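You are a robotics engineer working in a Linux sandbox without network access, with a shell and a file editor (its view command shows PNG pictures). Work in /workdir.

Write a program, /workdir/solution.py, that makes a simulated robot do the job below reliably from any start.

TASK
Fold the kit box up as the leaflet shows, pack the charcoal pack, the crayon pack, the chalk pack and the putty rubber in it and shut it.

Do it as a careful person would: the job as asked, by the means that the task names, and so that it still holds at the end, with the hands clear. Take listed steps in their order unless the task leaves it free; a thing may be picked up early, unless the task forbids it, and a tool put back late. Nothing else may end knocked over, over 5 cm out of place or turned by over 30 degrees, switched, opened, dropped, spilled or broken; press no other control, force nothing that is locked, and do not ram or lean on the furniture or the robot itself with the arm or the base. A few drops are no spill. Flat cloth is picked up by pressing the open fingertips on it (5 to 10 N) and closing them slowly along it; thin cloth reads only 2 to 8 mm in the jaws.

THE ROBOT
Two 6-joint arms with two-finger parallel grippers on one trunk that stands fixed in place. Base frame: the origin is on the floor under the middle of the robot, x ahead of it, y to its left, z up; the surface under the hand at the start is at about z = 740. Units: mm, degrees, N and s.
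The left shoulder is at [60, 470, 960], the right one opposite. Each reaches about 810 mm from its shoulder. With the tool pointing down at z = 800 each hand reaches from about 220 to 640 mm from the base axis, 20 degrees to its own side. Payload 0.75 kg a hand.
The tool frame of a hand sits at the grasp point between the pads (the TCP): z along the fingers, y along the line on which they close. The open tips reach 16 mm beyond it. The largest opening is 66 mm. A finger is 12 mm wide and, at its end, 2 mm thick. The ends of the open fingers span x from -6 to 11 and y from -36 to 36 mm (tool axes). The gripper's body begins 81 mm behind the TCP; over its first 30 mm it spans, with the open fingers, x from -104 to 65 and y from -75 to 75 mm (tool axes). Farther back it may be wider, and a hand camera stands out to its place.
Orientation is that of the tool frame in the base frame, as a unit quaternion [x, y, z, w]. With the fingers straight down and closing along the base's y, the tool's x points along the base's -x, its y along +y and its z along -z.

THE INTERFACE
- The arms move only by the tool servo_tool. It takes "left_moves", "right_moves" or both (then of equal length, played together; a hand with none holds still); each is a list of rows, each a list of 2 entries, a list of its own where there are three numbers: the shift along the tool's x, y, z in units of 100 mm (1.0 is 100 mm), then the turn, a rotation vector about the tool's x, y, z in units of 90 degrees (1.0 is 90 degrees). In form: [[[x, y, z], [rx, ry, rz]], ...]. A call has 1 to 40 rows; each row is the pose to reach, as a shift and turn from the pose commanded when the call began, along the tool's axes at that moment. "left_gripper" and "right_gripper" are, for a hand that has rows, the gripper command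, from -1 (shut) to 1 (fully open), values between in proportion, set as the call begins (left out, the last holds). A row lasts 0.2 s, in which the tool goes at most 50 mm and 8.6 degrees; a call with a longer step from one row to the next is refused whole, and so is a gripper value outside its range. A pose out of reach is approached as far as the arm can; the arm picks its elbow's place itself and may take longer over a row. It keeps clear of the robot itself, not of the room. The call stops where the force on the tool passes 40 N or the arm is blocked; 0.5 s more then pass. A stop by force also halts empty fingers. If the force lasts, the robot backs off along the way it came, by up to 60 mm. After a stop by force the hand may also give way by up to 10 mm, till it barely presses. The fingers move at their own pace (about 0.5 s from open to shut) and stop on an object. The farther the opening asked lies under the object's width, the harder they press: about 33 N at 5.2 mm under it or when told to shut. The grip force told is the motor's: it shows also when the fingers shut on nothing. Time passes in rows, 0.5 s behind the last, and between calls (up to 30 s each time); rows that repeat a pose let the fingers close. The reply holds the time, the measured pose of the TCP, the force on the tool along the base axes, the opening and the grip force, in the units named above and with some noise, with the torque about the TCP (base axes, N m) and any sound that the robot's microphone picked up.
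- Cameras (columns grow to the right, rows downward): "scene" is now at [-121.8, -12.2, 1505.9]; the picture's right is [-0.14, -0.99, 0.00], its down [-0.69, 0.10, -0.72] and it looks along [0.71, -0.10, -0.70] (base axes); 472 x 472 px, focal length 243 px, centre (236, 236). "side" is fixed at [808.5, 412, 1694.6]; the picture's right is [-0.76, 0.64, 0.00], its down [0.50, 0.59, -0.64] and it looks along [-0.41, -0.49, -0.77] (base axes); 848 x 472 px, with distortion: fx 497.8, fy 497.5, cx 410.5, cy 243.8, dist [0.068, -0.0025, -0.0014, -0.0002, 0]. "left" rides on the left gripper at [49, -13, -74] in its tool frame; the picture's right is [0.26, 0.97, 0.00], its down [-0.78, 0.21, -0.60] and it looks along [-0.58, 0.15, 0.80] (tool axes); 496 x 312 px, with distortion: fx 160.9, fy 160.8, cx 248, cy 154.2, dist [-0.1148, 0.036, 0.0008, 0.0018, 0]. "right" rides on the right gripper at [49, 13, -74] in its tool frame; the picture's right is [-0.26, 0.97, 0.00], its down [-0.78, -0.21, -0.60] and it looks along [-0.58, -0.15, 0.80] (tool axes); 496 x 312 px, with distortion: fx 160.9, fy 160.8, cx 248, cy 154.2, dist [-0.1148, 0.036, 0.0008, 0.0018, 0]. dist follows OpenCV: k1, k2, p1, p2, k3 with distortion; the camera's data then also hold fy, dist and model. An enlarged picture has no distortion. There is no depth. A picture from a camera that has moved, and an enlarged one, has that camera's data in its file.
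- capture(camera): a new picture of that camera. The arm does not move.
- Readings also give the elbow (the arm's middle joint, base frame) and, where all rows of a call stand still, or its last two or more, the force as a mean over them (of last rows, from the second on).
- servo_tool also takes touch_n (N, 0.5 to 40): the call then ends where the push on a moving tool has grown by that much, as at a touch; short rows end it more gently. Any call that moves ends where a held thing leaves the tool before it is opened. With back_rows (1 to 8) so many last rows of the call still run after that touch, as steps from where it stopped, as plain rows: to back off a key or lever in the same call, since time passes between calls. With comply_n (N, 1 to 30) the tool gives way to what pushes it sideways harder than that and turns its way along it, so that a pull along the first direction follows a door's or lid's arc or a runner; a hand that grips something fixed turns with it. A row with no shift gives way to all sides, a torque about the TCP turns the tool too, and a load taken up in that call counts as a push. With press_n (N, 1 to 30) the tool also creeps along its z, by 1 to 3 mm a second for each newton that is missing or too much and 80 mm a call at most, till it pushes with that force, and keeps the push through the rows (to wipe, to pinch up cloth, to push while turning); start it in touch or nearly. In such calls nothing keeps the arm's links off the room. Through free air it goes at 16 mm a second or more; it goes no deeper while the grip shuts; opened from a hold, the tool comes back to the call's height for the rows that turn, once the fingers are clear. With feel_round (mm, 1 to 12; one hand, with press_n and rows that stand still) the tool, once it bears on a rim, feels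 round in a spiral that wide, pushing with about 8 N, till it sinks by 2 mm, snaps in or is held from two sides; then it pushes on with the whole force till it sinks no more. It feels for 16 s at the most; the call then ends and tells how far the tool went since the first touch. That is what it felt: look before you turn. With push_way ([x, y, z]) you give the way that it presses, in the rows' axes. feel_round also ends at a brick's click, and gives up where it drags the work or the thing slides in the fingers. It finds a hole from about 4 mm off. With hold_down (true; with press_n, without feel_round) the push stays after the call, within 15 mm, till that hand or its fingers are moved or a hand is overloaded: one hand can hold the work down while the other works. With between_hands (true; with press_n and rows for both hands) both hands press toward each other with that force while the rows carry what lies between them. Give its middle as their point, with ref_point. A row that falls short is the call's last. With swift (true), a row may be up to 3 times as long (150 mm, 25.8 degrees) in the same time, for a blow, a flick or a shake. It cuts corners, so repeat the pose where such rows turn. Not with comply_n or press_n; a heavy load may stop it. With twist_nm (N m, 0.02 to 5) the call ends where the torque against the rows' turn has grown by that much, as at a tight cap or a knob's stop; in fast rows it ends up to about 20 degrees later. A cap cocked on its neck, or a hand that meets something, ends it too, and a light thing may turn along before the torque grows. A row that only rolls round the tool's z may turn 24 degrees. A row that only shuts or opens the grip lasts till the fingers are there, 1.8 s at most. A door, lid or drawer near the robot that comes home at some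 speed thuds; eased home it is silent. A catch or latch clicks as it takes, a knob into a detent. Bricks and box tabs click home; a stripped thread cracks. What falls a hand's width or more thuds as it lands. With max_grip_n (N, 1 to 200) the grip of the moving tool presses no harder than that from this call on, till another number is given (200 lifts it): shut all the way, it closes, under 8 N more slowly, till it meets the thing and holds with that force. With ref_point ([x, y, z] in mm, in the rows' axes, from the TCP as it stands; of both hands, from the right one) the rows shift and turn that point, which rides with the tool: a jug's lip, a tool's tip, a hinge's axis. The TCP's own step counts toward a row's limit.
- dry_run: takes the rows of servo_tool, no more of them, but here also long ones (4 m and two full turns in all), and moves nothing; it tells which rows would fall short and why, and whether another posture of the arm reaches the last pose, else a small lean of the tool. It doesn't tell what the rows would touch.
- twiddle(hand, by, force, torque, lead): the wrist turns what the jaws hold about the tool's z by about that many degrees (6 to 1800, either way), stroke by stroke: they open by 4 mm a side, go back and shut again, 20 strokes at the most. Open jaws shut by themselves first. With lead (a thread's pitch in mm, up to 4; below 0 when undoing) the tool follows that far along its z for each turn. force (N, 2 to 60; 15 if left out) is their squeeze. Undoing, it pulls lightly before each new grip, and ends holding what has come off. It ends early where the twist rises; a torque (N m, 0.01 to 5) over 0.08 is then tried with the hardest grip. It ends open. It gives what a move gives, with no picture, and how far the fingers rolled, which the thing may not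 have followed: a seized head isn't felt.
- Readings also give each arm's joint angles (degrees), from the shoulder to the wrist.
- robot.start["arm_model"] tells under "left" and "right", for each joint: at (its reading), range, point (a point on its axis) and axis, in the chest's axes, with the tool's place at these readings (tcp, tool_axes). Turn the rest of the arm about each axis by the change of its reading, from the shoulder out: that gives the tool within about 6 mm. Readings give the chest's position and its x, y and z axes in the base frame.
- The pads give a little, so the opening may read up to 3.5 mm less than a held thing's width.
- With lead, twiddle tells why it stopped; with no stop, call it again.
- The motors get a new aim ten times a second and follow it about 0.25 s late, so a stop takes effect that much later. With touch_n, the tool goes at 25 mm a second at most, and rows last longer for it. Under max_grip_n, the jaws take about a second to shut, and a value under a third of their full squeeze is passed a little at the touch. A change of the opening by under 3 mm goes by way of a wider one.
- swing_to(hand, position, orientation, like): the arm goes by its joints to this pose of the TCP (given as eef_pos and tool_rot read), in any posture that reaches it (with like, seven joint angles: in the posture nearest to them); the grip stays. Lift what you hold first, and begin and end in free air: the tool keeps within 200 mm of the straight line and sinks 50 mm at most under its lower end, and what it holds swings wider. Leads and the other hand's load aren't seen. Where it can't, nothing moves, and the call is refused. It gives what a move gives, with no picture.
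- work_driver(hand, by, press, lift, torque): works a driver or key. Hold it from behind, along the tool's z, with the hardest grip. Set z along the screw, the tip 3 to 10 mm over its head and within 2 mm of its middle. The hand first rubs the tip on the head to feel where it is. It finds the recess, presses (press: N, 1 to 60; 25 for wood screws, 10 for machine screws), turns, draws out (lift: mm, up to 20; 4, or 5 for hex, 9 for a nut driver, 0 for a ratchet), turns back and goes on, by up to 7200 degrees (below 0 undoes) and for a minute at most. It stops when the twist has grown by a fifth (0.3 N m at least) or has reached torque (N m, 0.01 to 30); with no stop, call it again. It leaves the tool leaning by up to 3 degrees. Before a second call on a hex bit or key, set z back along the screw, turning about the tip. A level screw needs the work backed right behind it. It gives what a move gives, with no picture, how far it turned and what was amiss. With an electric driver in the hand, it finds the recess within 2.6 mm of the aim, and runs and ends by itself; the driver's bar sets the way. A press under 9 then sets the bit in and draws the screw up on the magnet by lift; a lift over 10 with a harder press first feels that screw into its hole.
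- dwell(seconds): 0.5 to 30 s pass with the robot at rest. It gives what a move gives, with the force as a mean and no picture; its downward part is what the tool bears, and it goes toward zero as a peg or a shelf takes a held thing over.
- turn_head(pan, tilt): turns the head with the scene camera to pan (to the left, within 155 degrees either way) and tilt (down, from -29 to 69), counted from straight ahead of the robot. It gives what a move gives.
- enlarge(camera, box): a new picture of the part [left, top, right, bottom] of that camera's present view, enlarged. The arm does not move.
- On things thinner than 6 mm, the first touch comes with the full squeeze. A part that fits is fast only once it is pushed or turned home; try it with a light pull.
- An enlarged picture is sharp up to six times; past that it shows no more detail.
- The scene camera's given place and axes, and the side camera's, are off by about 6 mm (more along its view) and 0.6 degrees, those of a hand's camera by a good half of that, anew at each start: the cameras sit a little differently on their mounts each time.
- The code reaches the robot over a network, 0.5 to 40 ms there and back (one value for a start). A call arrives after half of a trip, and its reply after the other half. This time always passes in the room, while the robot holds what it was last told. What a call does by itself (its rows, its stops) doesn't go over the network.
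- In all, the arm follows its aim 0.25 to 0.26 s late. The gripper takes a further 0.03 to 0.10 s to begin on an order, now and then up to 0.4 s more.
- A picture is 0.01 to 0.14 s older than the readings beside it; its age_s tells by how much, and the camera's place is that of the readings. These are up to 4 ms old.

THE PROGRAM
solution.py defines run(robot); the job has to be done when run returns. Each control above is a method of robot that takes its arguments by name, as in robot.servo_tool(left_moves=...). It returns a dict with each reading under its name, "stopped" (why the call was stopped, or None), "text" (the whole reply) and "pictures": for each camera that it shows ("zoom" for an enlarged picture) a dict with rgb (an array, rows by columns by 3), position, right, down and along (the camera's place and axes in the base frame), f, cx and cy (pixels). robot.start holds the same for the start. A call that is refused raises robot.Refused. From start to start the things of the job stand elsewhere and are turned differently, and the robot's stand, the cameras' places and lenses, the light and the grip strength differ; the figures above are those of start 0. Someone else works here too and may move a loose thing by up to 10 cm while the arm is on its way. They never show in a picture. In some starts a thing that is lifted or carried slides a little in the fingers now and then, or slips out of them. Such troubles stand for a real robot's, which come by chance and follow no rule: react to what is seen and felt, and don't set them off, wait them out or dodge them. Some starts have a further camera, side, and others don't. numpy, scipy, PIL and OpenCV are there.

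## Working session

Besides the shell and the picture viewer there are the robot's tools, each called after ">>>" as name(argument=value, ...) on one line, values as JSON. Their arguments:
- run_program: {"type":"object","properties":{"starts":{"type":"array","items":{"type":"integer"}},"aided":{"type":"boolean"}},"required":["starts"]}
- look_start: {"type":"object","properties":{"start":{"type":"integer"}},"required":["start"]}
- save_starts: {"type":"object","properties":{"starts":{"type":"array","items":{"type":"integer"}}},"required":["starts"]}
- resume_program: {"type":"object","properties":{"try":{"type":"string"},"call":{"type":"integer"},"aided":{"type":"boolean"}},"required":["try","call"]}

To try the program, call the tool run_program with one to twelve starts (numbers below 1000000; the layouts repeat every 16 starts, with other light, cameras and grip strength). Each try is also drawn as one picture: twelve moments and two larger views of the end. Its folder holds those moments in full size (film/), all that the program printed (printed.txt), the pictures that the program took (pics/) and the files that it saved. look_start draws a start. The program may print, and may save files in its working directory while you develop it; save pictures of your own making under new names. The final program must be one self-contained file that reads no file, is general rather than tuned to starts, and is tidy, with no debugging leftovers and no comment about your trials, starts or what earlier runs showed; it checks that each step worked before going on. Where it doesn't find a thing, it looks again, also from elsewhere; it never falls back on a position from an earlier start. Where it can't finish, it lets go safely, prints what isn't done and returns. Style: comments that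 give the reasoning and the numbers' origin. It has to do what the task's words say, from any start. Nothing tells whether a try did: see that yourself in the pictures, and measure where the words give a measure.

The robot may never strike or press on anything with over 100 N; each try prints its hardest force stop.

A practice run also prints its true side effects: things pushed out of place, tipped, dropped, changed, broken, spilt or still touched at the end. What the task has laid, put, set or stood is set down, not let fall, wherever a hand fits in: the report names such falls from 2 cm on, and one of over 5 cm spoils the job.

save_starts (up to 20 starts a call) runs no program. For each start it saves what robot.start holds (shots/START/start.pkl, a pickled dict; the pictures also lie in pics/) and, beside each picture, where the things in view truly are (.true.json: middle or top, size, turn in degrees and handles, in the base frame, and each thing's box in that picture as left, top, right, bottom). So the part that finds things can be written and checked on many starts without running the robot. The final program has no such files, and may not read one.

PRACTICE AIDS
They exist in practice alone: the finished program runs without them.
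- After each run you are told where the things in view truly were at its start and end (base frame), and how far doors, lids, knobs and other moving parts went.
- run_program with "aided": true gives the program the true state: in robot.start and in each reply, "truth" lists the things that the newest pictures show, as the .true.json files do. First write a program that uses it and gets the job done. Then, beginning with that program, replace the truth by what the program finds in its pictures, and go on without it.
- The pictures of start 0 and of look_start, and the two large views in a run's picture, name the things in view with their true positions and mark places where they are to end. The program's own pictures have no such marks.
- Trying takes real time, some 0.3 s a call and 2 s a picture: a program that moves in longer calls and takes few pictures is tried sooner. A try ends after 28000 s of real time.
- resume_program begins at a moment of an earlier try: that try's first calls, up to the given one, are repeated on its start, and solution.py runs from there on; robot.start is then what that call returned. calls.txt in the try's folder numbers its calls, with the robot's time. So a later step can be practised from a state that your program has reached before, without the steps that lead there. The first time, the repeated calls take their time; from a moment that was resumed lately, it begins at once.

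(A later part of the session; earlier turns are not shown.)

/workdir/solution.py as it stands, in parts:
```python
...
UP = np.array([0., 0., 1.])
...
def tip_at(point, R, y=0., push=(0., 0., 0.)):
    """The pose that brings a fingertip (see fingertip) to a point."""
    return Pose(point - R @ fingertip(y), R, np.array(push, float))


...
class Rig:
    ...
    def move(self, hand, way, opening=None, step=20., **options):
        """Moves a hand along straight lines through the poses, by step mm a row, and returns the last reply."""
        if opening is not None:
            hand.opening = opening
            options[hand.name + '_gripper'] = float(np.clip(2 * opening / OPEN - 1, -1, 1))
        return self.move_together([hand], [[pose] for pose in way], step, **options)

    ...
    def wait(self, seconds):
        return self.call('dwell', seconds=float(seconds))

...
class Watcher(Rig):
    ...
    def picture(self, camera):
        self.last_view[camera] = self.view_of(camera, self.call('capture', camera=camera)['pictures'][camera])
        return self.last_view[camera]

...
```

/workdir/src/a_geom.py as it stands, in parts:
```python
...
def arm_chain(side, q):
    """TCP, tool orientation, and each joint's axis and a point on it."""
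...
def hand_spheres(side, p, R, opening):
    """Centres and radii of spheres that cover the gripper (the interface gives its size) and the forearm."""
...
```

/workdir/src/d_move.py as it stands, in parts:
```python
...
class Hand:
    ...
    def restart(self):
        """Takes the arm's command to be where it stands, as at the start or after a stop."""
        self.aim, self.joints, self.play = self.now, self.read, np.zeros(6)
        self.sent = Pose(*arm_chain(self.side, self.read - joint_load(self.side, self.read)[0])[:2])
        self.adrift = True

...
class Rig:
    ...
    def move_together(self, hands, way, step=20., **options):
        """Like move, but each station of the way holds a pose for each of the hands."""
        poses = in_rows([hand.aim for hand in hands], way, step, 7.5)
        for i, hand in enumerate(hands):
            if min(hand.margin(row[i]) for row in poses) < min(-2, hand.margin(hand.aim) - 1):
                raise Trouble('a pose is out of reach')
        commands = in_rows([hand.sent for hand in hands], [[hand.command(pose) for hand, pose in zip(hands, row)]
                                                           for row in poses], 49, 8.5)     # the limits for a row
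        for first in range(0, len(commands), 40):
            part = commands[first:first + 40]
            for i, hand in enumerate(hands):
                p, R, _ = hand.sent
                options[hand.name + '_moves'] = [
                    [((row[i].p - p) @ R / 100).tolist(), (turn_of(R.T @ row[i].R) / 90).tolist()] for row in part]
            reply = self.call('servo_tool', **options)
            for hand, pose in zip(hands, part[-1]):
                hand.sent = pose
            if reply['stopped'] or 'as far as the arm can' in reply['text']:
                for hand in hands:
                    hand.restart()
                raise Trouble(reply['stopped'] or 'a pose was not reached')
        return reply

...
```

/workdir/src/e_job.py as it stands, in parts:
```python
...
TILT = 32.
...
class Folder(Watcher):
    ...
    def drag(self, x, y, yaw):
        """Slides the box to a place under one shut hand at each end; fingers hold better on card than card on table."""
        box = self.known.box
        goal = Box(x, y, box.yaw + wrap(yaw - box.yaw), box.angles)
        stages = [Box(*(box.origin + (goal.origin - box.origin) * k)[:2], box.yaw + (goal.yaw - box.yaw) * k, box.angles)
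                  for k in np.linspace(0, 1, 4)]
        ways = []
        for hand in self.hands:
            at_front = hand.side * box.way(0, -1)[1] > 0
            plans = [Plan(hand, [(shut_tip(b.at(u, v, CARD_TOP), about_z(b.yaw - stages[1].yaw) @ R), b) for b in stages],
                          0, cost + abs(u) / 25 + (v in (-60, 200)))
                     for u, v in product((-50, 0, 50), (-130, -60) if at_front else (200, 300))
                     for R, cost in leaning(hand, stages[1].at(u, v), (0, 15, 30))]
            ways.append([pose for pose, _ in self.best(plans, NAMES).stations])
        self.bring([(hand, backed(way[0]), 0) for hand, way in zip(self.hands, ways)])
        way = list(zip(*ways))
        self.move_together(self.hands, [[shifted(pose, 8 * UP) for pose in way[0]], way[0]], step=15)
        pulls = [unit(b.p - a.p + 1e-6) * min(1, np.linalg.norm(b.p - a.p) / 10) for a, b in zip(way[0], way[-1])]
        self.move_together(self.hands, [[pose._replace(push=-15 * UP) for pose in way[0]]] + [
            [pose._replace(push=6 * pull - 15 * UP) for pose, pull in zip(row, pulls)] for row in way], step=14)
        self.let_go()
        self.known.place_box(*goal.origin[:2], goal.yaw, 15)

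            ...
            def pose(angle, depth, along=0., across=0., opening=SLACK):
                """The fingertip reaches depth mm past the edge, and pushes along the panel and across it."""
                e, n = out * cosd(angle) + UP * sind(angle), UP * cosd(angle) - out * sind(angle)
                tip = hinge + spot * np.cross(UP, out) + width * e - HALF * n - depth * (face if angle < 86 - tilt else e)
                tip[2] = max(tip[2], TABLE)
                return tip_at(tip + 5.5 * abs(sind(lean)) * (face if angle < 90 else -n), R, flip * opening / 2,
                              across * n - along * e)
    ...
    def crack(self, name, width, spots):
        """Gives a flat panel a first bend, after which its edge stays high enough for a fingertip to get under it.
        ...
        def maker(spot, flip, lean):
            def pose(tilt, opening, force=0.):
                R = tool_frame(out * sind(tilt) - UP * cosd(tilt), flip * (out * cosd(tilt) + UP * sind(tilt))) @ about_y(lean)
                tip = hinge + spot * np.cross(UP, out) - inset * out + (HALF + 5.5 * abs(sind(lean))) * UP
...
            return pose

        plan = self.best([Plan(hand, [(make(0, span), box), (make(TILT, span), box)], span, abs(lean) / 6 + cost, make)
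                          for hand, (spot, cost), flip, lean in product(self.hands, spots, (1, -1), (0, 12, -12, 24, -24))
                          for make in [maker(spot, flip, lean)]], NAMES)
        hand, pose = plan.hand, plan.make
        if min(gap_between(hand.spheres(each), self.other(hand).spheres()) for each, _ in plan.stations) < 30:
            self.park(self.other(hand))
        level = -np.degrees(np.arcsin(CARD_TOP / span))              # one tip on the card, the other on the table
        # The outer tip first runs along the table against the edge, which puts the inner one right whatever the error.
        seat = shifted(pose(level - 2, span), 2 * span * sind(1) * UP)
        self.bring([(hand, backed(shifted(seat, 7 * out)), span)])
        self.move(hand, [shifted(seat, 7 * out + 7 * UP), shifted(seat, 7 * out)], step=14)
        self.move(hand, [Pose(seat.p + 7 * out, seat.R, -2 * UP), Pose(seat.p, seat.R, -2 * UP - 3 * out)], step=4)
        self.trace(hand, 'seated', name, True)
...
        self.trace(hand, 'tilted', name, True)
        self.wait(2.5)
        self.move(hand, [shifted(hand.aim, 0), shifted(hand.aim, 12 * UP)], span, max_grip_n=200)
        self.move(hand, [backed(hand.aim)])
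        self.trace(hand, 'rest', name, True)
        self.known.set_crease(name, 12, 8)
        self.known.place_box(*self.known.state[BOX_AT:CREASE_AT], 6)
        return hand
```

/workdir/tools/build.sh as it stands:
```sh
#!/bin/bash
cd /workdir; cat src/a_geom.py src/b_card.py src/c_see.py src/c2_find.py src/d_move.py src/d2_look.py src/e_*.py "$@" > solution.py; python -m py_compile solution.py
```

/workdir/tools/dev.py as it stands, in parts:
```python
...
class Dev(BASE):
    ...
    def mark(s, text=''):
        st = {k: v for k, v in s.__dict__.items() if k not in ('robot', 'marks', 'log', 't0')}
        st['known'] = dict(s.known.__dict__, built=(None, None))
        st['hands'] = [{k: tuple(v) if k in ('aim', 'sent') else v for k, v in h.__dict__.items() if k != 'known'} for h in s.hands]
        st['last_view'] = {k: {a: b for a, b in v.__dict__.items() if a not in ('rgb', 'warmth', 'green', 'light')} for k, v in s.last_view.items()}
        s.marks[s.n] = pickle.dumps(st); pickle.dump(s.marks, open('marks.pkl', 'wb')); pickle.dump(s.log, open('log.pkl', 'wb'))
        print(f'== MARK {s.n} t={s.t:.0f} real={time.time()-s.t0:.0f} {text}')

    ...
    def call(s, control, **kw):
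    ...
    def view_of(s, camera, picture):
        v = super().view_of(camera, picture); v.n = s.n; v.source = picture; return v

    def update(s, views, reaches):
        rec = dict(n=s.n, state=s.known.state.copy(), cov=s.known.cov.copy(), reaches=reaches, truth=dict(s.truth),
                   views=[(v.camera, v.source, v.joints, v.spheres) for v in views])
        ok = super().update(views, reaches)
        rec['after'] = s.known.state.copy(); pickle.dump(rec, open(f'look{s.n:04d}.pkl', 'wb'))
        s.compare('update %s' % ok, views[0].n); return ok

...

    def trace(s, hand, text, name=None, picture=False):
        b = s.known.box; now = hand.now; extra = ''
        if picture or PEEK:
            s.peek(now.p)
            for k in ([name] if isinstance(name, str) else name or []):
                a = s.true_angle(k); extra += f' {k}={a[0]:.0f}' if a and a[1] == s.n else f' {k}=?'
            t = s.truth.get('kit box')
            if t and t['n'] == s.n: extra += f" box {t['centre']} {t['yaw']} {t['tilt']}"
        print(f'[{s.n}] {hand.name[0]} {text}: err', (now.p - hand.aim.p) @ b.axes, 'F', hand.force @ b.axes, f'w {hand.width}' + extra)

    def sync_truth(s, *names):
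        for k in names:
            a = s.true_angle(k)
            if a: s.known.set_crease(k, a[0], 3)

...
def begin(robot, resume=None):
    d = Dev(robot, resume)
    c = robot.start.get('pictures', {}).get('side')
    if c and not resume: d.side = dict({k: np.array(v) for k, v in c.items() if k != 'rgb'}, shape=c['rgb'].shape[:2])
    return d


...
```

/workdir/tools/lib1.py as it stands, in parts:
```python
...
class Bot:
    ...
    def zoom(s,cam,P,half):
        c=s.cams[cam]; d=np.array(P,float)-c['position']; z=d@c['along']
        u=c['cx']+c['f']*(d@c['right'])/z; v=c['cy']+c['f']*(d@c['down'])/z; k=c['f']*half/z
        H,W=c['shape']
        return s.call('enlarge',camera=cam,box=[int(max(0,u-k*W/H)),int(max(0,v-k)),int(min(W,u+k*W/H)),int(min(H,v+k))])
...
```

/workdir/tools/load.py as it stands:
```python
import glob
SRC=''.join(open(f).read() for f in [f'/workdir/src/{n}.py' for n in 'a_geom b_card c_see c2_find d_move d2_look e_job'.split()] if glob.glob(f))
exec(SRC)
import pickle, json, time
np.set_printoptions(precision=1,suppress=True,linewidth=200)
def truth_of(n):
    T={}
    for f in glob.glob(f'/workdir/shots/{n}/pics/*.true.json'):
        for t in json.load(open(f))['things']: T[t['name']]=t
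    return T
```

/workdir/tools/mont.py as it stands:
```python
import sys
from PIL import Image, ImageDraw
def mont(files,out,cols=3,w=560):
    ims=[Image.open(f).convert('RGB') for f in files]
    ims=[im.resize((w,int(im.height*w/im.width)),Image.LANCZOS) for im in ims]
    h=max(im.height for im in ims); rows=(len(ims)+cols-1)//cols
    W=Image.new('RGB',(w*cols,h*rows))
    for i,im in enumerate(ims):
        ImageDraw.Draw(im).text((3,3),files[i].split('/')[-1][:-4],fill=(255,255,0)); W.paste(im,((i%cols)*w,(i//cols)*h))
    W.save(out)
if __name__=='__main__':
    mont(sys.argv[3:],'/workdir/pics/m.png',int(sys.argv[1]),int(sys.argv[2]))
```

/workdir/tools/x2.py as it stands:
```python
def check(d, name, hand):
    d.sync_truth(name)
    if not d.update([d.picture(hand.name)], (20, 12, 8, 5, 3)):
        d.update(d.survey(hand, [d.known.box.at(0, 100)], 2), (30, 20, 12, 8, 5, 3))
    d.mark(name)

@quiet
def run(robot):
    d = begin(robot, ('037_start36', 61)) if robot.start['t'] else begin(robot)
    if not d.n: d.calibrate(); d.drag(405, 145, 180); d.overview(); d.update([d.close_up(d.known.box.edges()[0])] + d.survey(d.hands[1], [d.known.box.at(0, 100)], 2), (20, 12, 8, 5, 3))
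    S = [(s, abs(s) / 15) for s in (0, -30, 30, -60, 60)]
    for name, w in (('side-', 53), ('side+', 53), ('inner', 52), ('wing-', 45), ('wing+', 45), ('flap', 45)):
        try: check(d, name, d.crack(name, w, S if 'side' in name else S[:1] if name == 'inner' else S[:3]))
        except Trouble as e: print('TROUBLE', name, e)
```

```bash
cd /workdir; for r in $(ls -d runs/* | tail -3); do echo $r; cat $r/trace.txt | grep -E "closed|tilted|update|TROUB|STOP|Error" | sed -e 's/ box \[[0-9., ]*\] -*[0-9.]* 0$//' -e 's/ |.*//' | cut -c1-130; done
```

```text
runs/037_start20
[33] update True box [411.5  35.1] -164.3 true [412.0, 35.0] -165.0 tilt 0
[47] update True box [407.7 136.1] -177.9 true [409.0, 136.0] -178.0 tilt 0
[54] l closed [ 0.  0. -1.]: err [-1.  -0.8  0.7] F [-7.6  4.  10.7] w 58.9 side-=0
[56] l tilted: err [ 2.9 -1.2 -1.2] F [-4.5  3.7  8.3] w 48.3 side-=3
[61] update True box [406.3 136. ] -177.7 true [407.0, 136.0] -178.0 tilt 0
[69] l closed [-0.  0. -1.]: err [ 0.3 -0.2 -0.1] F [ 3.6 -6.2 21.1] w 59.0 side+=0
[71] l tilted: err [-2.5 -0.8 -2.1] F [ 2.6 -3.5 17.2] w 47.3 side+=2
[76] update False box [406.3 136. ] -177.7 true [409.0, 135.0] -178.0 tilt 0
[80] update True box [407.8 135. ] -178.0 true [409.0, 135.0] -178.0 tilt 0
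[87] l closed [-0.  0. -1.]: err [-0.8 -3.8  0.9] F [ 6.4 -8.  23.6] w 58.4 inner=0
[89] l tilted: err [-0.6 -2.9  1. ] F [ 5.1 -8.5 22.4] w 55.9 inner=15
[94] update True box [410.  140.1] -178.1 true [409.0, 136.0] -178.0 tilt 0
[101] r closed [ 0.1  0.  -1. ]: err [ 0.2 -0.3 -0.9] F [-4.5 -2.   8. ] w 50.9 wing-=0
[103] r tilted: err [ 3.9 -0.6 -3.2] F [-5.3 -6.3  9.5] w 40.2 wing-=0
[108] update True box [407.9 135. ] -178.3 true [408.0, 136.0] -179.0 tilt 0
[115] r closed [-0.1  0.  -1. ]: err [ 1.9 -0.5 -0.6] F [ 4.2  3.1 22.4] w 52.4 wing+=0
[117] r tilted: err [-1.8  0.9 -3. ] F [ 3.4  4.4 16. ] w 40.1 wing+=0
[122] update True box [406.2 135.2] -178.7 true [407.0, 135.0] -179.0 tilt 0
[129] r closed [-0.  -0.1 -1. ]: err [-0.5  2.  -0.9] F [ 5.6  6.  20.2] w 50.3 flap=0
[131] r tilted: err [-0.6  3.3 -1.2] F [ 3.5 10.  19.3] w 44.3 flap=38
[136] update True box [407.5 139.5] -178.6 true [408.0, 139.0] -179.0 tilt 0
runs/037_start36
[33] update True box [410.8  36.8] -164.3 true [412.0, 35.0] -165.0 tilt 0
[47] update True box [407.3 136.3] -178.0 true [409.0, 134.0] -178.0 tilt 0
[54] l closed [ 0.  0. -1.]: err [-0.5 -0.4  0.3] F [-12.1   7.6  10.6] w 60.3 side-=0
[56] l tilted: err [ 3.9 -0.5 -2.3] F [-2.   3.8 12.5] w 48.0 side-=0
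[61] update True box [406.2 136.7] -177.9 true [408.0, 134.0] -178.0 tilt 0
[68] l closed [-0.  0. -1.]: err [ 0.  -0.3 -0.3] F [ 6.  -6.8 22.1] w 59.8 side+=0
[70] l tilted: err [-4.3 -0.3 -2.3] F [ 0.5 -3.2 16.4] w 48.1 side+=0
[75] update False box [406.2 136.7] -177.9 true [409.0, 134.0] -178.0 tilt 0
[79] update True box [406.4 135.5] -177.9 true [409.0, 134.0] -178.0 tilt 0
[86] l closed [-0.  0. -1.]: err [-0.5 -5.3  0.8] F [ 7.1 -9.6 25. ] w 59.1 inner=0
[88] l tilted: err [-0.6 -0.1 -1.9] F [ 4.2 -4.8 18.1] w 47.2 inner=0
[93] update True box [406.8 137. ] -177.8 true [408.0, 134.0] -178.0 tilt 0
[100] r closed [ 0.1 -0.  -1. ]: err [-0.   0.7 -1. ] F [-12.   -6.9   9.1] w 52.3 wing-=0
[102] r tilted: err [ 4.5  0.3 -3.5] F [-4.2 -6.2 11.3] w 40.8 wing-=0
[107] update True box [405.7 135.3] -177.8 true [408.0, 134.0] -178.0 tilt 0
[114] r closed [-0.1 -0.  -1. ]: err [ 0.9  1.2 -0.7] F [ 6.2  6.6 21.1] w 50.1 wing+=0
[116] r tilted: err [-2.1  1.3 -2.4] F [ 3.4  4.1 16.8] w 40.7 wing+=0
[121] update True box [407. 136.] -177.8 true [409.0, 135.0] -178.0 tilt 0
[128] r closed [ 0.  -0.1 -1. ]: err [ 1.1  1.3 -1. ] F [ 6.3  5.4 19.5] w 51.2 flap=0
[130] r tilted: err [ 0.9  1.8 -1.4] F [ 5.6  8.2 19.7] w 45.4 flap=38
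[135] update True box [407.7 137.6] -177.6 true [410.0, 135.0] -178.0 tilt 0
runs/037_start4
[33] update True box [411.   35.3] -164.4 true [412.0, 35.0] -165.0 tilt 0
[47] update True box [406.9 137.5] -177.8 true [408.0, 137.0] -178.0 tilt 0
[54] l closed [ 0. -0. -1.]: err [-1.4 -0.9  1. ] F [-6.7  4.8  9.3] w 59.2 side-=0
[56] l tilted: err [ 0.4 -1.6 -0.4] F [-7.   3.6  9.9] w 52.0 side-=12
[61] update True box [402.2 137.2] -177.3 true [403.0, 136.0] -177.0 tilt 0
[68] l closed [-0. -0. -1.]: err [ 0.3 -1.1  0.1] F [ 4.9 -6.6 21.6] w 59.5 side+=0
[70] l tilted: err [ 1.4 -0.4 -0. ] F [ 6.2 -4.2 20.6] w 53.0 side+=38
[75] update True box [403.4 135.2] -177.3 true [407.0, 136.0] -178.0 tilt 0
[82] l closed [ 0.  0. -1.]: err [-0.9 -3.8  1.1] F [ 6.6 -8.8 25. ] w 54.4 inner=-0
[84] l tilted: err [-1.  -4.4  1.5] F [  8.1 -10.8  24.2] w 53.2 inner=26
[89] update False box [403.4 135.2] -177.3 true [407.0, 132.0] -178.0 tilt 0
[93] update False box [403.4 135.2] -177.3 true [407.0, 132.0] -178.0 tilt 0
[100] r closed [ 0.1 -0.  -1. ]: err [ 0.2  0.2 -0.8] F [-18.  -11.   10.7] w 49.8 wing-=1
[102] r tilted: err [ 3.3  0.  -3.1] F [-5.9 -6.5  9.6] w 39.7 wing-=5
[107] update True box [403.4 132.3] -178.1 true [405.0, 132.0] -178.0 tilt 0
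[114] r closed [-0.1 -0.  -1. ]: err [ 2.3  1.6 -0.6] F [ 8.5  9.4 24.1] w 48.3 wing+=0
[116] r tilted: err [ 2.3  1.9 -0.7] F [11.3  9.5 22.6] w 46.0 wing+=39
[121] update True box [405.7 133.8] -178.3 true [407.0, 134.0] -178.0 tilt 0
[128] r closed [-0.  -0.1 -1. ]: err [ 0.5  2.  -0.9] F [ 5.5  6.1 19.7] w 50.7 flap=0
[130] r tilted: err [-0.   2.4 -1.2] F [ 5.   7.2 20.1] w 45.2 flap=38
[135] update True box [406.4 135.8] -178.1 true [408.0, 134.0] -178.0 tilt 0
```

```bash
cd /workdir; grep -E "seated|MARK" runs/037_start36/trace.txt | cut -c1-140 | head -4; python - <<'EOF'
s=open('src/e_job.py').read()
a=s.index("        self.move(hand, [pose(level, span, 4), pose(level, span, 24)])"); b=s.index("        self.wait(2.5)")
s=s[:a]+'''        self.move(hand, [pose(level - .5, span, 4), pose(level - .5, span, 24)])
        # As the tool tilts, the load passes to the inner tip; the slow start lets the outer one bite low on the edge.
        self.move(hand, [pose(tilt, span - 2, 24) for tilt in np.linspace(level - .5, level + 1.5, 10)], span - 12, max_grip_n=7)
        self.trace(hand, 'closed', name, True)
        self.move(hand, [pose(tilt, span - 2, 24) for tilt in np.linspace(level + 1.5, level + 6, 10)])
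        self.trace(hand, 'begun', name, True)
        self.move(hand, [pose(tilt, hand.width, 24) for tilt in np.linspace(level + 6, TILT, 14)])
        self.trace(hand, 'tilted', name, True)
'''+s[b:]
s=s.replace("return tip_at(tip, R, -flip * opening / 2, -force * UP)","return tip_at(tip, R, -flip * opening / 2, -force * (UP + out / 4))")
open('src/e_job.py','w').write(s)
EOF
sed -i "s/d = begin(robot, ('030', 64))/d = begin(robot, ('037_start36', 61))/" tools/x2.py
tools/build.sh tools/dev.py tools/x2.py; python -c "import ast; ast.parse(open('solution.py').read())"
cat > tools/tr.sh <<'EOF'
#!/bin/bash
# tr.sh N pattern: the last N runs' traces, short
cd /workdir; for r in $(ls -d runs/* | tail -$1); do echo $r; grep -E "$2|TROUB|STOP|Error|REFUS" $r/trace.txt | sed -e 's/  */ /g' -e 's/\[ /[/g' -e 's/, 74[0-9].0\]/]/' | cut -c1-${3:-150}; done
EOF
chmod +x tools/tr.sh
```

```text
[51] l seated: err [-1.3 -0.6  1. ] F [-11.5   5.8  -1. ] w 61.6 side-=0 box [409.0, 134.0, 742.0] -178.0 0
== MARK 61 t=112 real=156 side-
[65] l seated: err [-0.4 -0.4 -1.3] F [ 4.6 -7.9  2.6] w 60.7 side+=0 box [409.0, 134.0, 742.0] -178.0 0
== MARK 79 t=139 real=185 side+
```

>>> resume_program(try="037_start36", call=61, aided=true)

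```text
start 36: the program ran to its end; ended at 243 s after 90 calls; force stops 0; side effects: none; picture: runs/038_start36/film.png
truly, at the start (base frame, mm): kit box middle [412.0, 35.0, 741.0], turned -165.0 degrees; charcoal pack middle [512.0, 430.0, 749.0], turned -65.0 degrees; kit box inside top [413.0, 33.0, 743.0], turned -165.0 degrees; crayon pack middle [650.0, 365.0, 748.0], turned 138.0 degrees; chalk pack middle [631.0, -557.0, 750.0], turned 45.0 degrees; putty rubber middle [500.0, -499.0, 749.0], turned 42.0 degrees; kit box right lid wing middle [371.0, -241.0, 741.0], turned to 0.0 degrees (shut 90.0, open 0.0); kit box right back ear middle [328.0, -121.0, 741.0], turned to 0.0 degrees (shut 90.0, open 0.0); kit box lid middle [479.0, -207.0, 741.0], turned to 0.0 degrees (shut 90.0, open 0.0); kit box front wall middle [378.0, 158.0, 741.0], turned to -0.0 degrees (shut 90.0, open 0.0); kit box right front ear middle [260.0, 125.0, 741.0], turned to -0.0 degrees (shut 90.0, open 0.0); kit box back wall middle [447.0, -89.0, 741.0], turned to -0.0 degrees (shut 90.0, open 0.0); kit box wall top middle [370.0, 187.0, 741.0], turned to -0.0 degrees (shut 90.0, open 0.0); kit box right side middle [294.0, 2.0, 741.0], turned to 0.0 degrees (shut 90.0, open 0.0); kit box inner wall middle [362.0, 215.0, 741.0], turned to 0.0 degrees (shut 90.0, open 0.0); kit box lid flap middle [511.0, -322.0, 741.0], turned to 0.0 degrees (shut 90.0, open 0.0)
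truly, at the end (base frame, mm): kit box middle [403.0, 146.0, 742.0], turned -178.0 degrees; charcoal pack middle [512.0, 430.0, 749.0], turned -65.0 degrees; kit box inside top [403.0, 145.0, 743.0], turned -178.0 degrees; crayon pack middle [650.0, 365.0, 748.0], turned 138.0 degrees; chalk pack middle [631.0, -557.0, 750.0], turned 45.0 degrees; putty rubber middle [500.0, -499.0, 749.0], turned 42.0 degrees; kit box right side middle [280.0, 143.0, 742.0], turned to 0.0 degrees (shut 90.0, open 0.0); kit box lid flap middle [413.0, -223.0, 742.0], turned to 0.3 degrees (shut 90.0, open 0.0); kit box right back ear middle [283.0, 16.0, 742.0], turned to 0.3 degrees (shut 90.0, open 0.0); kit box lid middle [409.0, -105.0, 741.0], turned to 0.0 degrees (shut 90.0, open 0.0); kit box back wall middle [406.0, 18.0, 742.0], turned to -0.0 degrees (shut 90.0, open 0.0); kit box right front ear middle [276.0, 271.0, 742.0], turned to 0.4 degrees (shut 90.0, open 0.0); kit box right lid wing middle [297.0, -111.0, 742.0], turned to 0.7 degrees (shut 90.0, open 0.0); kit box front wall middle [399.0, 275.0, 742.0], turned to -0.0 degrees (shut 90.0, open 0.0); kit box left lid wing middle [522.0, -105.0, 742.0], turned to 0.7 degrees (shut 90.0, open 0.0); kit box wall top middle [398.0, 305.0, 742.0], turned to 0.1 degrees (shut 90.0, open 0.0)
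truly, parts that move: kit box right lid wing turns from 90 (shut) to 0 (open) degrees: 0 at the start, -3.3 to 0.7 on the way, 0.7 at the end; kit box right back ear turns from 90 (shut) to 0 (open) degrees: 0 at the start, 0 to 0.3 on the way, 0.3 at the end; kit box lid turns from 90 (shut) to 0 (open) degrees: 0 at the start, -0.4 to 0 on the way, 0 at the end; kit box front wall turns from 90 (shut) to 0 (open) degrees: -0 at the start, -0.2 to 0.2 on the way, -0 at the end; kit box right front ear turns from 90 (shut) to 0 (open) degrees: -0 at the start, -0 to 0.4 on the way, 0.4 at the end; kit box back wall turns from 90 (shut) to 0 (open) degrees: -0 at the start, -0 to 0.3 on the way, -0 at the end; kit box wall top turns from 90 (shut) to 0 (open) degrees: -0 at the start, -0 to 8.7 on the way, 0.1 at the end; kit box right side turns from 90 (shut) to 0 (open) degrees: 0 at the start, 0 to 0.1 on the way, 0 at the end
```

```bash
cd /workdir; tools/tr.sh 1 "seated|closed|begun|tilted"
```

```text
runs/038_start36
[65] l seated: err [-1.5 -1. 0.8] F [-18.4 11.6 -1.5] w 60.8 side-=0 box [408.0, 134.0] -178.0 0
[68] l closed: err [-0.3 -1.9 0.3] F [-16.7 8.4 12.2] w 56.7 side-=2 box [406.0, 134.0] -178.0 0
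[70] l begun: err [-0.1 -2.3 0.2] F [-14.9 8.5 12.1] w 56.9 side-=6 box [406.0, 134.0] -178.0 0
[72] l tilted: err [3.8 -2.3 -1.7] F [-2.5 3.4 13.7] w 47.8 side-=0 box [405.0, 134.0] -178.0 0
STOP 78 stopped in row 4 (left hand): the arm was blocked (hand on the other arm); the commanded pose is now the measured one
TROUBLE side+ stopped in row 4 (left hand): the arm was blocked (hand on the other arm); the commanded pose is now the measured one
[83] l seated: err [-0.5 -4.5 1.2] F [9.5 -10.2 12.5] w 61.2 inner=-0 box [403.0, 134.0] -177.0 0
[86] l closed: err [-0.3 -2.9 0.6] F [8.3 -11.1 24.1] w 52.6 inner=1 box [403.0, 134.0] -177.0 0
[88] l begun: err [-0.3 -2.6 0.4] F [8. -11.1 23. ] w 52.8 inner=5 box [403.0, 134.0] -177.0 0
[90] l tilted: err [-0.8 -3.6 1.4] F [8.2 -13.1 25.2] w 51.8 inner=28 box [403.0, 133.0] -178.0 0
[103] r seated: err [1.8 -5.6 2.5] F [-18.5 -11.9 -5.2] w 53.0 wing-=0 box [403.0, 130.0] -178.0 0
[106] r closed: err [1.9 -4.5 0.4] F [-18.1 -10.4 7.3] w 41.5 wing-=-0 box [400.0, 131.0] -178.0 0
[108] r begun: err [4.8 -3.5 -1.4] F [-15.3 -8.5 7.1] w 40.8 wing-=1 box [399.0, 130.0] -179.0 0
[110] r tilted: err [4.6 -3.1 -0.9] F [-7.9 -5. 7.8] w 39.8 wing-=1 box [397.0, 130.0] -179.0 0
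[119] r seated: err [-1.2 -2.9 6.4] F [5.1 6.6 1.4] w 52.8 wing+=0 box [395.0, 131.0] -180.0 0
[122] r closed: err [4.8 -1.9 0.4] F [10.3 6.9 15.8] w 43.0 wing+=-2 box [396.0, 131.0] -180.0 0
[124] r begun: err [3.6 -1.8 -0.7] F [8.3 5.3 11.2] w 41.1 wing+=0 box [396.0, 131.0] -180.0 0
[126] r tilted: err [2.6 -1.5 -0.1] F [11.8 8.3 14.5] w 40.2 wing+=0 box [398.0, 132.0] -179.0 0
[139] r seated: err [-0.2 -6.9 5.1] F [8. 5.3 2.6] w 53.2 flap=0 box [402.0, 135.0] -179.0 0
[142] r closed: err [0.3 -1.1 0.6] F [6.3 9.6 16.9] w 42.0 flap=-0 box [402.0, 137.0] -179.0 0
[144] r begun: err [0.6 -1.5 -1.1] F [4.7 8.7 11.7] w 40.6 flap=0 box [402.0, 137.0] -179.0 0
[146] r tilted: err [0.6 -1. -0.3] F [6.5 12.2 13.8] w 39.9 flap=0 box [402.0, 141.0] -179.0 0
```

```bash
cd /workdir; sed -n 76,80p runs/038_start36/calls.txt | cut -c1-150; cat > /tmp/c.py <<'EOF'
exec(open('/workdir/tools/load.py').read())
import pickle
L=pickle.load(open('/workdir/runs/038_start36/log.pkl','rb'))
for n in (76,77,78):
    e={l[1]:l for l in L if l[0]==n}
    if not e: continue
    S={}
    for s in (1,-1):
        p,R,ax,at=arm_chain(s,e[s][2]); S[s]=hand_spheres(s,p,R,60); print(n,s,p.round(),R[:,2].round(2),R[:,0].round(2),'elbow',at[2].round(),'wrist',at[3].round())
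    D=np.linalg.norm(S[1][0][:,None]-S[-1][0],axis=2)-S[1][1][:,None]-S[-1][1]; print(D.min().round(),np.unravel_index(D.argmin(),D.shape))
EOF
python /tmp/c.py; grep -E "update|MARK" runs/038_start36/trace.txt | head -3 | cut -c1-100
```

```text
76 134.3 s enlarge
77 134.4 s capture
78 135.8 s servo_tool
79 139.1 s servo_tool
80 139.8 s swing_to
78 1 [492. 143. 847.] [ 0.5  0.1 -0.9] [0.1 1.  0.2] elbow [ 216.  309. 1168.] wrist [ 399.  121. 1022.]
78 -1 [430. -25. 864.] [ 0.2  0.  -1. ] [1.  0.  0.2] elbow [ 212. -262. 1125.] wrist [ 384.  -25. 1058.]
-12.0 (np.int64(12), np.int64(7))
[77] update True box [402.1 135.5] -177.4 true [403.0, 134.0] -177.0 tilt 0
== MARK 77 t=134 real=31 side-
[95] update False box [402.1 135.5] -177.4 true [403.0, 130.0] -178.0 tilt 0 | inner 10/10
```

```bash
cd /workdir; python - <<'EOF'
s=open('src/e_job.py').read()
a=s.index("        self.move(hand, [pose(tilt, hand.width, 24) for tilt in np.linspace(level + 6, TILT, 14)])"); b=s.index("        self.wait(2.5)")
s=s[:a]+'''        for first in (4, 10, 16, 22):
            self.move(hand, [pose(tilt, span - 3, 24) for tilt in np.linspace(first, first + 6, 8)])
            self.trace(hand, 'tilted %d' % (first + 6), name, True)
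'''+s[b:]
s=s.replace("for each, _ in plan.stations) < 30:","for each, _ in plan.stations) < 90:")
open('src/e_job.py','w').write(s)
s=open('src/d_move.py').read()
s=s.replace("""                for hand in hands:
                    hand.restart()""","""                for hand in self.hands:
                    hand.restart()""")
open('src/d_move.py','w').write(s)
EOF
tools/build.sh tools/dev.py tools/x2.py; python -c "import ast; ast.parse(open('solution.py').read())"
```

```text
(no output)
```

>>> resume_program(try="037_start36", call=61, aided=true)

```text
start 36: the program ran to its end; ended at 294 s after 138 calls; force stops 0; side effects: none; picture: runs/039_start36/film.png
truly, at the start (base frame, mm): kit box middle [412.0, 35.0, 741.0], turned -165.0 degrees; charcoal pack middle [512.0, 430.0, 749.0], turned -65.0 degrees; kit box inside top [413.0, 33.0, 743.0], turned -165.0 degrees; crayon pack middle [650.0, 365.0, 748.0], turned 138.0 degrees; chalk pack middle [631.0, -557.0, 750.0], turned 45.0 degrees; putty rubber middle [500.0, -499.0, 749.0], turned 42.0 degrees; kit box right lid wing middle [371.0, -241.0, 741.0], turned to 0.0 degrees (shut 90.0, open 0.0); kit box right back ear middle [328.0, -121.0, 741.0], turned to 0.0 degrees (shut 90.0, open 0.0); kit box lid middle [479.0, -207.0, 741.0], turned to 0.0 degrees (shut 90.0, open 0.0); kit box front wall middle [378.0, 158.0, 741.0], turned to -0.0 degrees (shut 90.0, open 0.0); kit box right front ear middle [260.0, 125.0, 741.0], turned to -0.0 degrees (shut 90.0, open 0.0); kit box back wall middle [447.0, -89.0, 741.0], turned to -0.0 degrees (shut 90.0, open 0.0); kit box wall top middle [370.0, 187.0, 741.0], turned to -0.0 degrees (shut 90.0, open 0.0);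 kit box right side middle [294.0, 2.0, 741.0], turned to 0.0 degrees (shut 90.0, open 0.0); kit box inner wall middle [362.0, 215.0, 741.0], turned to 0.0 degrees (shut 90.0, open 0.0); kit box lid flap middle [511.0, -322.0, 741.0], turned to 0.0 degrees (shut 90.0, open 0.0)
truly, at the end (base frame, mm): kit box middle [404.0, 132.0, 742.0], turned -178.0 degrees; charcoal pack middle [512.0, 430.0, 749.0], turned -65.0 degrees; kit box inside top [404.0, 131.0, 743.0], turned -178.0 degrees; crayon pack middle [650.0, 365.0, 748.0], turned 138.0 degrees; chalk pack middle [631.0, -557.0, 750.0], turned 45.0 degrees; putty rubber middle [500.0, -499.0, 749.0], turned 42.0 degrees; kit box lid flap middle [416.0, -237.0, 746.0], turned to 13.0 degrees (shut 90.0, open 0.0); kit box lid middle [412.0, -119.0, 741.0], turned to 0.0 degrees (shut 90.0, open 0.0); kit box right lid wing middle [299.0, -126.0, 743.0], turned to 2.8 degrees (shut 90.0, open 0.0); kit box left lid wing middle [525.0, -119.0, 742.0], turned to 0.2 degrees (shut 90.0, open 0.0); kit box back wall middle [408.0, 4.0, 742.0], turned to -0.0 degrees (shut 90.0, open 0.0); kit box right back ear middle [286.0, 1.0, 748.0], turned to 0.1 degrees (shut 90.0, open 0.0); kit box left back ear middle [531.0, 9.0, 742.0], turned to 0.2 degrees (shut 90.0, open 0.0); kit box inner wall middle [398.0, 320.0, 745.0], turned to 6.3 degrees (shut 90.0, open 0.0); kit box right front ear middle [278.0, 256.0, 748.0], turned to 0.1 degrees (shut 90.0, open 0.0); kit box wall top middle [399.0, 291.0, 742.0], turned to 0.9 degrees (shut 90.0, open 0.0)
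truly, parts that move: kit box right lid wing turns from 90 (shut) to 0 (open) degrees: 0 at the start, 0 to 14.7 on the way, 2.8 at the end; kit box right back ear turns from 90 (shut) to 0 (open) degrees: 0 at the start, 0 to 0.2 on the way, 0.1 at the end; kit box lid turns from 90 (shut) to 0 (open) degrees: 0 at the start, -0.1 to 0.1 on the way, 0 at the end; kit box front wall turns from 90 (shut) to 0 (open) degrees: -0 at the start, -0.2 to 0.2 on the way, -0.1 at the end; kit box right front ear turns from 90 (shut) to 0 (open) degrees: -0 at the start, -0 to 0.2 on the way, 0.1 at the end; kit box back wall turns from 90 (shut) to 0 (open) degrees: -0 at the start, -0.2 to 0.1 on the way, -0 at the end; kit box wall top turns from 90 (shut) to 0 (open) degrees: -0 at the start, -0 to 10.8 on the way, 0.9 at the end; kit box right side turns from 90 (shut) to 0 (open) degrees: 0 at the start, 0 to 34.7 on the way, 14.2 at the end
```

```bash
cd /workdir; tools/tr.sh 1 "closed|begun|tilted|rest" | sed 's/ box .*//'
```

```text
runs/039_start36
[69] l closed: err [-0.2 -2. 0.3] F [-16.2 9.6 11.9] w 54.5 side-=2
[71] l begun: err [0.1 -2.2 0.2] F [-15. 10.1 11.8] w 54.5 side-=6
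[73] l tilted 10: err [0.2 -2.6 0. ] F [-14.4 7.7 12.4] w 54.2 side-=13
[75] l tilted 16: err [2.3 -2.1 -1. ] F [-8.6 5.7 12.8] w 48.4 side-=0
[77] l tilted 22: err [2.6 -2.2 -1.4] F [-6.2 4.4 14.3] w 48.4 side-=0
[79] l tilted 28: err [2.7 -2. -1.8] F [-4.8 4.3 12.9] w 47.9 side-=0
[83] l rest: err [-0.7 0.2 -0.3] F [0.2 -1.2 -4.8] w 60.9 side-=0
[91] l closed: err [-0.6 -0.6 -0.3] F [7.5 -8.8 20.3] w 59.8 side+=2
[93] l begun: err [-0.8 -0.6 -0.2] F [8.4 -7.8 20.6] w 59.6 side+=7
[95] l tilted 10: err [-0.5 -0.4 -0.2] F [8.5 -8.4 21.5] w 59.2 side+=15
[97] l tilted 16: err [-0.5 -0.4 -0. ] F [9.6 -8.3 21.9] w 58.6 side+=22
[99] l tilted 22: err [-0.5 0.1 0. ] F [9.4 -8.1 21.3] w 57.1 side+=28
[101] l tilted 28: err [-0.8 0.2 0.2] F [10. -8.2 20.9] w 56.3 side+=35
[105] l rest: err [-0.2 0.6 -0.8] F [2.3 -0.6 -4.9] w 60.7 side+=14
[113] l closed: err [-1.2 -2.5 0.3] F [8.1 -11.4 23.2] w 54.1 inner=1
[115] l begun: err [-1. -2.2 0.4] F [8.8 -10.8 23.7] w 53.9 inner=5
[117] l tilted 10: err [-1.4 -2.5 0.3] F [5.7 -10.6 21.8] w 53.9 inner=9
[119] l tilted 16: err [-1.2 -2.4 0.2] F [6.7 -10.3 22.6] w 53.7 inner=12
[121] l tilted 22: err [-1.2 -1.9 0.4] F [7.8 -11.8 23.1] w 53.3 inner=15
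[123] l tilted 28: err [-1.4 -1.6 0.4] F [7.1 -11.7 22.2] w 53.1 inner=22
[127] l rest: err [0.4 0.7 -1.5] F [1. -1.2 -5.7] w 60.2 inner=6
[139] r closed: err [0.9 0.7 -1.1] F [-17.1 -9.4 11.4] w 48.8 wing-=1
[141] r begun: err [1.2 0.6 -1.2] F [-16.4 -7.7 11.4] w 48.3 wing-=6
[143] r tilted 10: err [4.2 0.6 -1.8] F [-6.6 -5.2 14.3] w 42.4 wing-=0
[145] r tilted 16: err [4.5 0.6 -2.3] F [-6.8 -5.1 14.1] w 41.2 wing-=0
[147] r tilted 22: err [4.6 0.8 -2.5] F [-5.4 -2.9 11.2] w 40.8 wing-=0
[149] r tilted 28: err [5. 0.8 -2.9] F [-6.4 -5.5 12.4] w 40.5 wing-=0
[153] r rest: err [0.5 -0. -1.2] F [0.7 0.8 -6.6] w 53.3 wing-=0
[162] r closed: err [2.6 0.8 -1. ] F [12. 7.6 21.1] w 50.3 wing+=1
[164] r begun: err [2.2 0.9 -0.7] F [12.8 9.4 22.6] w 49.8 wing+=7
[166] r tilted 10: err [2.5 0.9 -0.5] F [12. 8.8 21.1] w 49.8 wing+=15
[168] r tilted 16: err [-1.9 0.7 -1.9] F [6.6 4.9 17.1] w 40.7 wing+=3
[170] r tilted 22: err [-1.8 1. -2.2] F [6.7 6.2 17.9] w 40.4 wing+=3
[172] r tilted 28: err [-1.9 0.6 -2.5] F [6.7 5.2 18.1] w 40.3 wing+=3
[176] r rest: err [0.7 0.7 -1.2] F [2.1 0.4 -5.3] w 53.7 wing+=3
[184] r closed: err [0.2 2.4 -1. ] F [8.4 11.1 20.3] w 46.2 flap=2
[186] r begun: err [0.2 2.2 -1.2] F [6.7 10.8 20.8] w 46.0 flap=6
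[188] r tilted 10: err [0. 2.6 -1.3] F [8.7 11.5 20.1] w 45.7 flap=14
[190] r tilted 16: err [0.1 2.4 -1.2] F [9.1 11.7 19.9] w 45.8 flap=20
[192] r tilted 22: err [0.1 2.3 -1.2] F [8.8 11.4 21.8] w 45.3 flap=26
[194] r tilted 28: err [-0.2 2. -1.5] F [8.7 11.4 20.6] w 45.0 flap=33
[198] r rest: err [1.1 -0.2 -1.7] F [0.7 1.9 -5.8] w 53.0 flap=13
```

```bash
cd /workdir; python - <<'EOF'
s=open('src/e_job.py').read()
s=s.replace("span - 12, max_grip_n=7)","span - 16, max_grip_n=self.G)")
s=s.replace("""            self.trace(hand, 'tilted %d' % (first + 6), name, True)
""","""            self.trace(hand, 'tilted %d' % (first + 6), name, True)
            if first == 4: self.zoom(hand, pose(first + 6, hand.width).p + hand.aim.R @ [0, 0, 16] + hand.width / 2 * out)
            if hand.width < width - 2: break
""")
open('src/e_job.py','w').write(s)
s=open('tools/dev.py').read()
s=s.replace("    def trace(s,","""    def zoom(s, hand, point, half=16):
        pic = s.call('capture', camera=hand.name)['pictures'][hand.name]
        v = s.view_of(hand.name, pic); eye, axes = v.pose(s.known.state)
        uv = cv2.projectPoints(((point - eye) @ axes)[None], np.zeros(3), np.zeros(3), np.array([[pic['f'], 0, pic['cx']], [0, pic['fy'], pic['cy']], [0, 0, 1]]), np.array(pic['dist'], float))[0].ravel()
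        k = pic['f'] * half / ((point - eye) @ axes[:, 2])
        s.call('enlarge', camera=hand.name, box=[int(np.clip(x, 0, m)) for x, m in zip(np.r_[uv - [1.6 * k, k], uv + [1.6 * k, k]], (496, 312) * 2)])

    def trace(s,""")
open('tools/dev.py','w').write(s)
EOF
cat > tools/x2.py <<'EOF'
def check(d, name, hand):
    d.sync_truth(name)
    d.update([d.picture(hand.name)], (20, 12, 8, 5, 3))
    d.mark(name)

@quiet
def run(robot):
    d = begin(robot, ('037_start36', 61))
    S = [(s, abs(s) / 15) for s in (0, -30, 30, -60, 60)]
    for name, w, d.G in (('side-', 53, 4), ('side-', 53, 13), ('wing-', 45, 13), ('wing+', 45, 13), ('side+', 53, 20), ('flap', 45, 20)):
        print('G tilted', d.G)
        try: check(d, name, d.crack(name, w, S if 'side' in name else S[:1] if name == 'inner' else S[:3]))
        except Trouble as e: print('TROUBLE', name, e)
EOF
tools/build.sh tools/dev.py tools/x2.py; python -c "import ast; ast.parse(open('solution.py').read())"
```

```text
(no output)
```

>>> resume_program(try="037_start36", call=61, aided=true)

```text
start 36: the program ran to its end; ended at 248 s after 105 calls; force stops 0; side effects: none; picture: runs/040_start36/film.png
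truly, at the start (base frame, mm): kit box middle [412.0, 35.0, 741.0], turned -165.0 degrees; charcoal pack middle [512.0, 430.0, 749.0], turned -65.0 degrees; kit box inside top [413.0, 33.0, 743.0], turned -165.0 degrees; crayon pack middle [650.0, 365.0, 748.0], turned 138.0 degrees; chalk pack middle [631.0, -557.0, 750.0], turned 45.0 degrees; putty rubber middle [500.0, -499.0, 749.0], turned 42.0 degrees; kit box right lid wing middle [371.0, -241.0, 741.0], turned to 0.0 degrees (shut 90.0, open 0.0); kit box right back ear middle [328.0, -121.0, 741.0], turned to 0.0 degrees (shut 90.0, open 0.0); kit box lid middle [479.0, -207.0, 741.0], turned to 0.0 degrees (shut 90.0, open 0.0); kit box front wall middle [378.0, 158.0, 741.0], turned to -0.0 degrees (shut 90.0, open 0.0); kit box right front ear middle [260.0, 125.0, 741.0], turned to -0.0 degrees (shut 90.0, open 0.0); kit box back wall middle [447.0, -89.0, 741.0], turned to -0.0 degrees (shut 90.0, open 0.0); kit box wall top middle [370.0, 187.0, 741.0], turned to -0.0 degrees (shut 90.0, open 0.0); kit box right side middle [294.0, 2.0, 741.0], turned to 0.0 degrees (shut 90.0, open 0.0); kit box inner wall middle [362.0, 215.0, 741.0], turned to 0.0 degrees (shut 90.0, open 0.0); kit box lid flap middle [511.0, -322.0, 741.0], turned to 0.0 degrees (shut 90.0, open 0.0)
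truly, at the end (base frame, mm): kit box middle [395.0, 141.0, 742.0], turned -178.0 degrees; charcoal pack middle [512.0, 430.0, 749.0], turned -65.0 degrees; kit box inside top [395.0, 139.0, 743.0], turned -178.0 degrees; crayon pack middle [650.0, 365.0, 748.0], turned 138.0 degrees; chalk pack middle [631.0, -557.0, 750.0], turned 45.0 degrees; putty rubber middle [500.0, -499.0, 749.0], turned 42.0 degrees; kit box right back ear middle [275.0, 10.0, 742.0], turned to 0.1 degrees (shut 90.0, open 0.0); kit box right side middle [272.0, 137.0, 742.0], turned to 0.0 degrees (shut 90.0, open 0.0); kit box lid flap middle [405.0, -229.0, 742.0], turned to 0.2 degrees (shut 90.0, open 0.0); kit box back wall middle [398.0, 12.0, 742.0], turned to -0.1 degrees (shut 90.0, open 0.0); kit box lid middle [401.0, -111.0, 741.0], turned to 0.0 degrees (shut 90.0, open 0.0); kit box right lid wing middle [289.0, -117.0, 746.0], turned to 13.2 degrees (shut 90.0, open 0.0); kit box right front ear middle [268.0, 265.0, 742.0], turned to 0.1 degrees (shut 90.0, open 0.0); kit box left lid wing middle [514.0, -111.0, 743.0], turned to 2.8 degrees (shut 90.0, open 0.0); kit box front wall middle [391.0, 269.0, 742.0], turned to -0.0 degrees (shut 90.0, open 0.0); kit box wall top middle [391.0, 299.0, 742.0], turned to 0.5 degrees (shut 90.0, open 0.0)
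truly, parts that move: kit box right lid wing turns from 90 (shut) to 0 (open) degrees: 0 at the start, 0 to 32.5 on the way, 13.2 at the end; kit box right back ear turns from 90 (shut) to 0 (open) degrees: 0 at the start, 0 to 0.1 on the way, 0.1 at the end; kit box lid turns from 90 (shut) to 0 (open) degrees: 0 at the start, -0.1 to 0.1 on the way, 0 at the end; kit box front wall turns from 90 (shut) to 0 (open) degrees: -0 at the start, -0 to 0.2 on the way, -0 at the end; kit box right front ear turns from 90 (shut) to 0 (open) degrees: -0 at the start, -0 to 0.1 on the way, 0.1 at the end; kit box back wall turns from 90 (shut) to 0 (open) degrees: -0 at the start, -0.1 to 0.1 on the way, -0.1 at the end; kit box wall top turns from 90 (shut) to 0 (open) degrees: -0 at the start, -0 to 0.7 on the way, 0.5 at the end; kit box right side turns from 90 (shut) to 0 (open) degrees: 0 at the start, 0 to 0.1 on the way, 0 at the end
```

```bash
cd /workdir; tools/tr.sh 1 "closed|begun|tilted|rest" | sed 's/ box .*//'; ls runs/040_start36/pics | grep -E "left|right" | grep png | tr '\n' ' '; grep -c . runs/040_start36/calls.txt; ls runs/040_start36/pics | head -30 | tr '\n' ' '
```

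```text
runs/040_start36
G tilted 4
[69] l closed: err [-0.2 -1.9 0.2] F [-16.4 10.2 11.7] w 55.9 side-=1
[71] l begun: err [0.2 -2.1 0.2] F [-15.1 10.2 11.6] w 55.9 side-=6
[73] l tilted 10: err [4.8 -2.1 -1.1] F [-7.6 4.2 15.1] w 44.8 side-=0
[79] l rest: err [0.5 0.4 -0.7] F [0.8 -0.8 -5.1] w 60.7 side-=0
G tilted 13
[87] l closed: err [-0.7 -1.6 0.2] F [-15. 10.1 12.1] w 50.1 side-=1
[89] l begun: err [-0.4 -1.8 -0. ] F [-14.6 9.3 12.6] w 50.1 side-=6
[91] l tilted 10: err [0.1 -2. -0.2] F [-13.3 7.4 10.9] w 50.1 side-=12
[97] l rest: err [-0.2 0.4 -0.8] F [1.1 -1.4 -5.2] w 60.6 side-=0
G tilted 13
[105] r closed: err [1.3 0.9 -1.1] F [-17.6 -7.9 10.3] w 44.7 wing-=2
[107] r begun: err [1.4 0.9 -1.3] F [-16. -8.5 11.1] w 44.7 wing-=6
[109] r tilted 10: err [1.9 1.2 -1.5] F [-15.8 -7.5 11.1] w 44.2 wing-=13
[113] r tilted 16: err [2. 1.1 -1.7] F [-14.1 -7.3 10.9] w 44.1 wing-=19
[115] r tilted 22: err [3.9 1.2 -3.4] F [-8.2 -6. 11.3] w 36.3 wing-=2
[119] r rest: err [0.2 -0.5 -1.1] F [-0.4 0.4 -5.4] w 52.9 wing-=3
G tilted 13
[127] r closed: err [0.7 1.2 -0.8] F [9.3 7.8 19.6] w 51.5 wing+=2
[129] r begun: err [0.2 0.9 -0.7] F [10. 9.6 20.2] w 51.2 wing+=8
[131] r tilted 10: err [0.6 0.9 -0.5] F [11. 9.1 20.2] w 50.7 wing+=16
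[135] r tilted 16: err [0.4 1. -0.5] F [9.8 8.8 22. ] w 50.4 wing+=23
[137] r tilted 22: err [1.5 0.6 -0.8] F [12.3 8. 21. ] w 45.3 wing+=28
[139] r tilted 28: err [2.7 0.1 -1.6] F [13.1 7.2 19.9] w 42.2 wing+=32
[143] r rest: err [-0.6 0.9 -1.6] F [1.3 1.4 -5.4] w 53.4 wing+=13
G tilted 20
TROUBLE side+ a pose was not reached
G tilted 20
[155] r closed: err [-0.6 2.8 -1.1] F [6.2 10.4 18.8] w 42.5 flap=2
[157] r begun: err [-0.5 2.6 -1.1] F [6.5 10.3 20.2] w 42.3 flap=6
[159] r tilted 10: err [-0.5 2.8 -1.3] F [6.4 11.7 20.5] w 42.2 flap=13
[165] r rest: err [0.5 0.2 -1.3] F [0.4 2.1 -6.5] w 53.3 flap=0
080_left.png 095_left.png 102_left.png 116_left.png 122_left.png 136_right.png 147_right.png 160_right.png 174_right.png 192_right.png 198_right.png 166
080_left.json 080_left.png 086_zoom.json 086_zoom.png 090_zoom.json 090_zoom.png 092_zoom.json 092_zoom.png 094_zoom.json 094_zoom.png 095_left.json 095_left.png 096_zoom.json 096_zoom.png 101_zoom.json 101_zoom.png 102_left.json 102_left.png 107_zoom.json 107_zoom.png 110_zoom.json 110_zoom.png 112_zoom.json 112_zoom.png 115_zoom.json 115_zoom.png 116_left.json 116_left.png 117_zoom.json 117_zoom.png 
```

```bash
cd /workdir; ls runs/040_start36/pics | grep png | sed -n '14,70p' | tr '\n' ' '; python tools/mont.py 2 600 runs/040_start36/pics/{117,137,161,193}_zoom.png
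```

```text
116_left.png 117_zoom.png 121_zoom.png 122_left.png 127_zoom.png 130_zoom.png 133_zoom.png 135_zoom.png 136_right.png 137_zoom.png 139_zoom.png 141_zoom.png 146_zoom.png 147_right.png 152_zoom.png 155_zoom.png 157_zoom.png 159_zoom.png 160_right.png 161_zoom.png 164_zoom.png 166_zoom.png 168_zoom.png 173_zoom.png 174_right.png 183_zoom.png 186_zoom.png 188_zoom.png 191_zoom.png 192_right.png 193_zoom.png 197_zoom.png 198_right.png 
```

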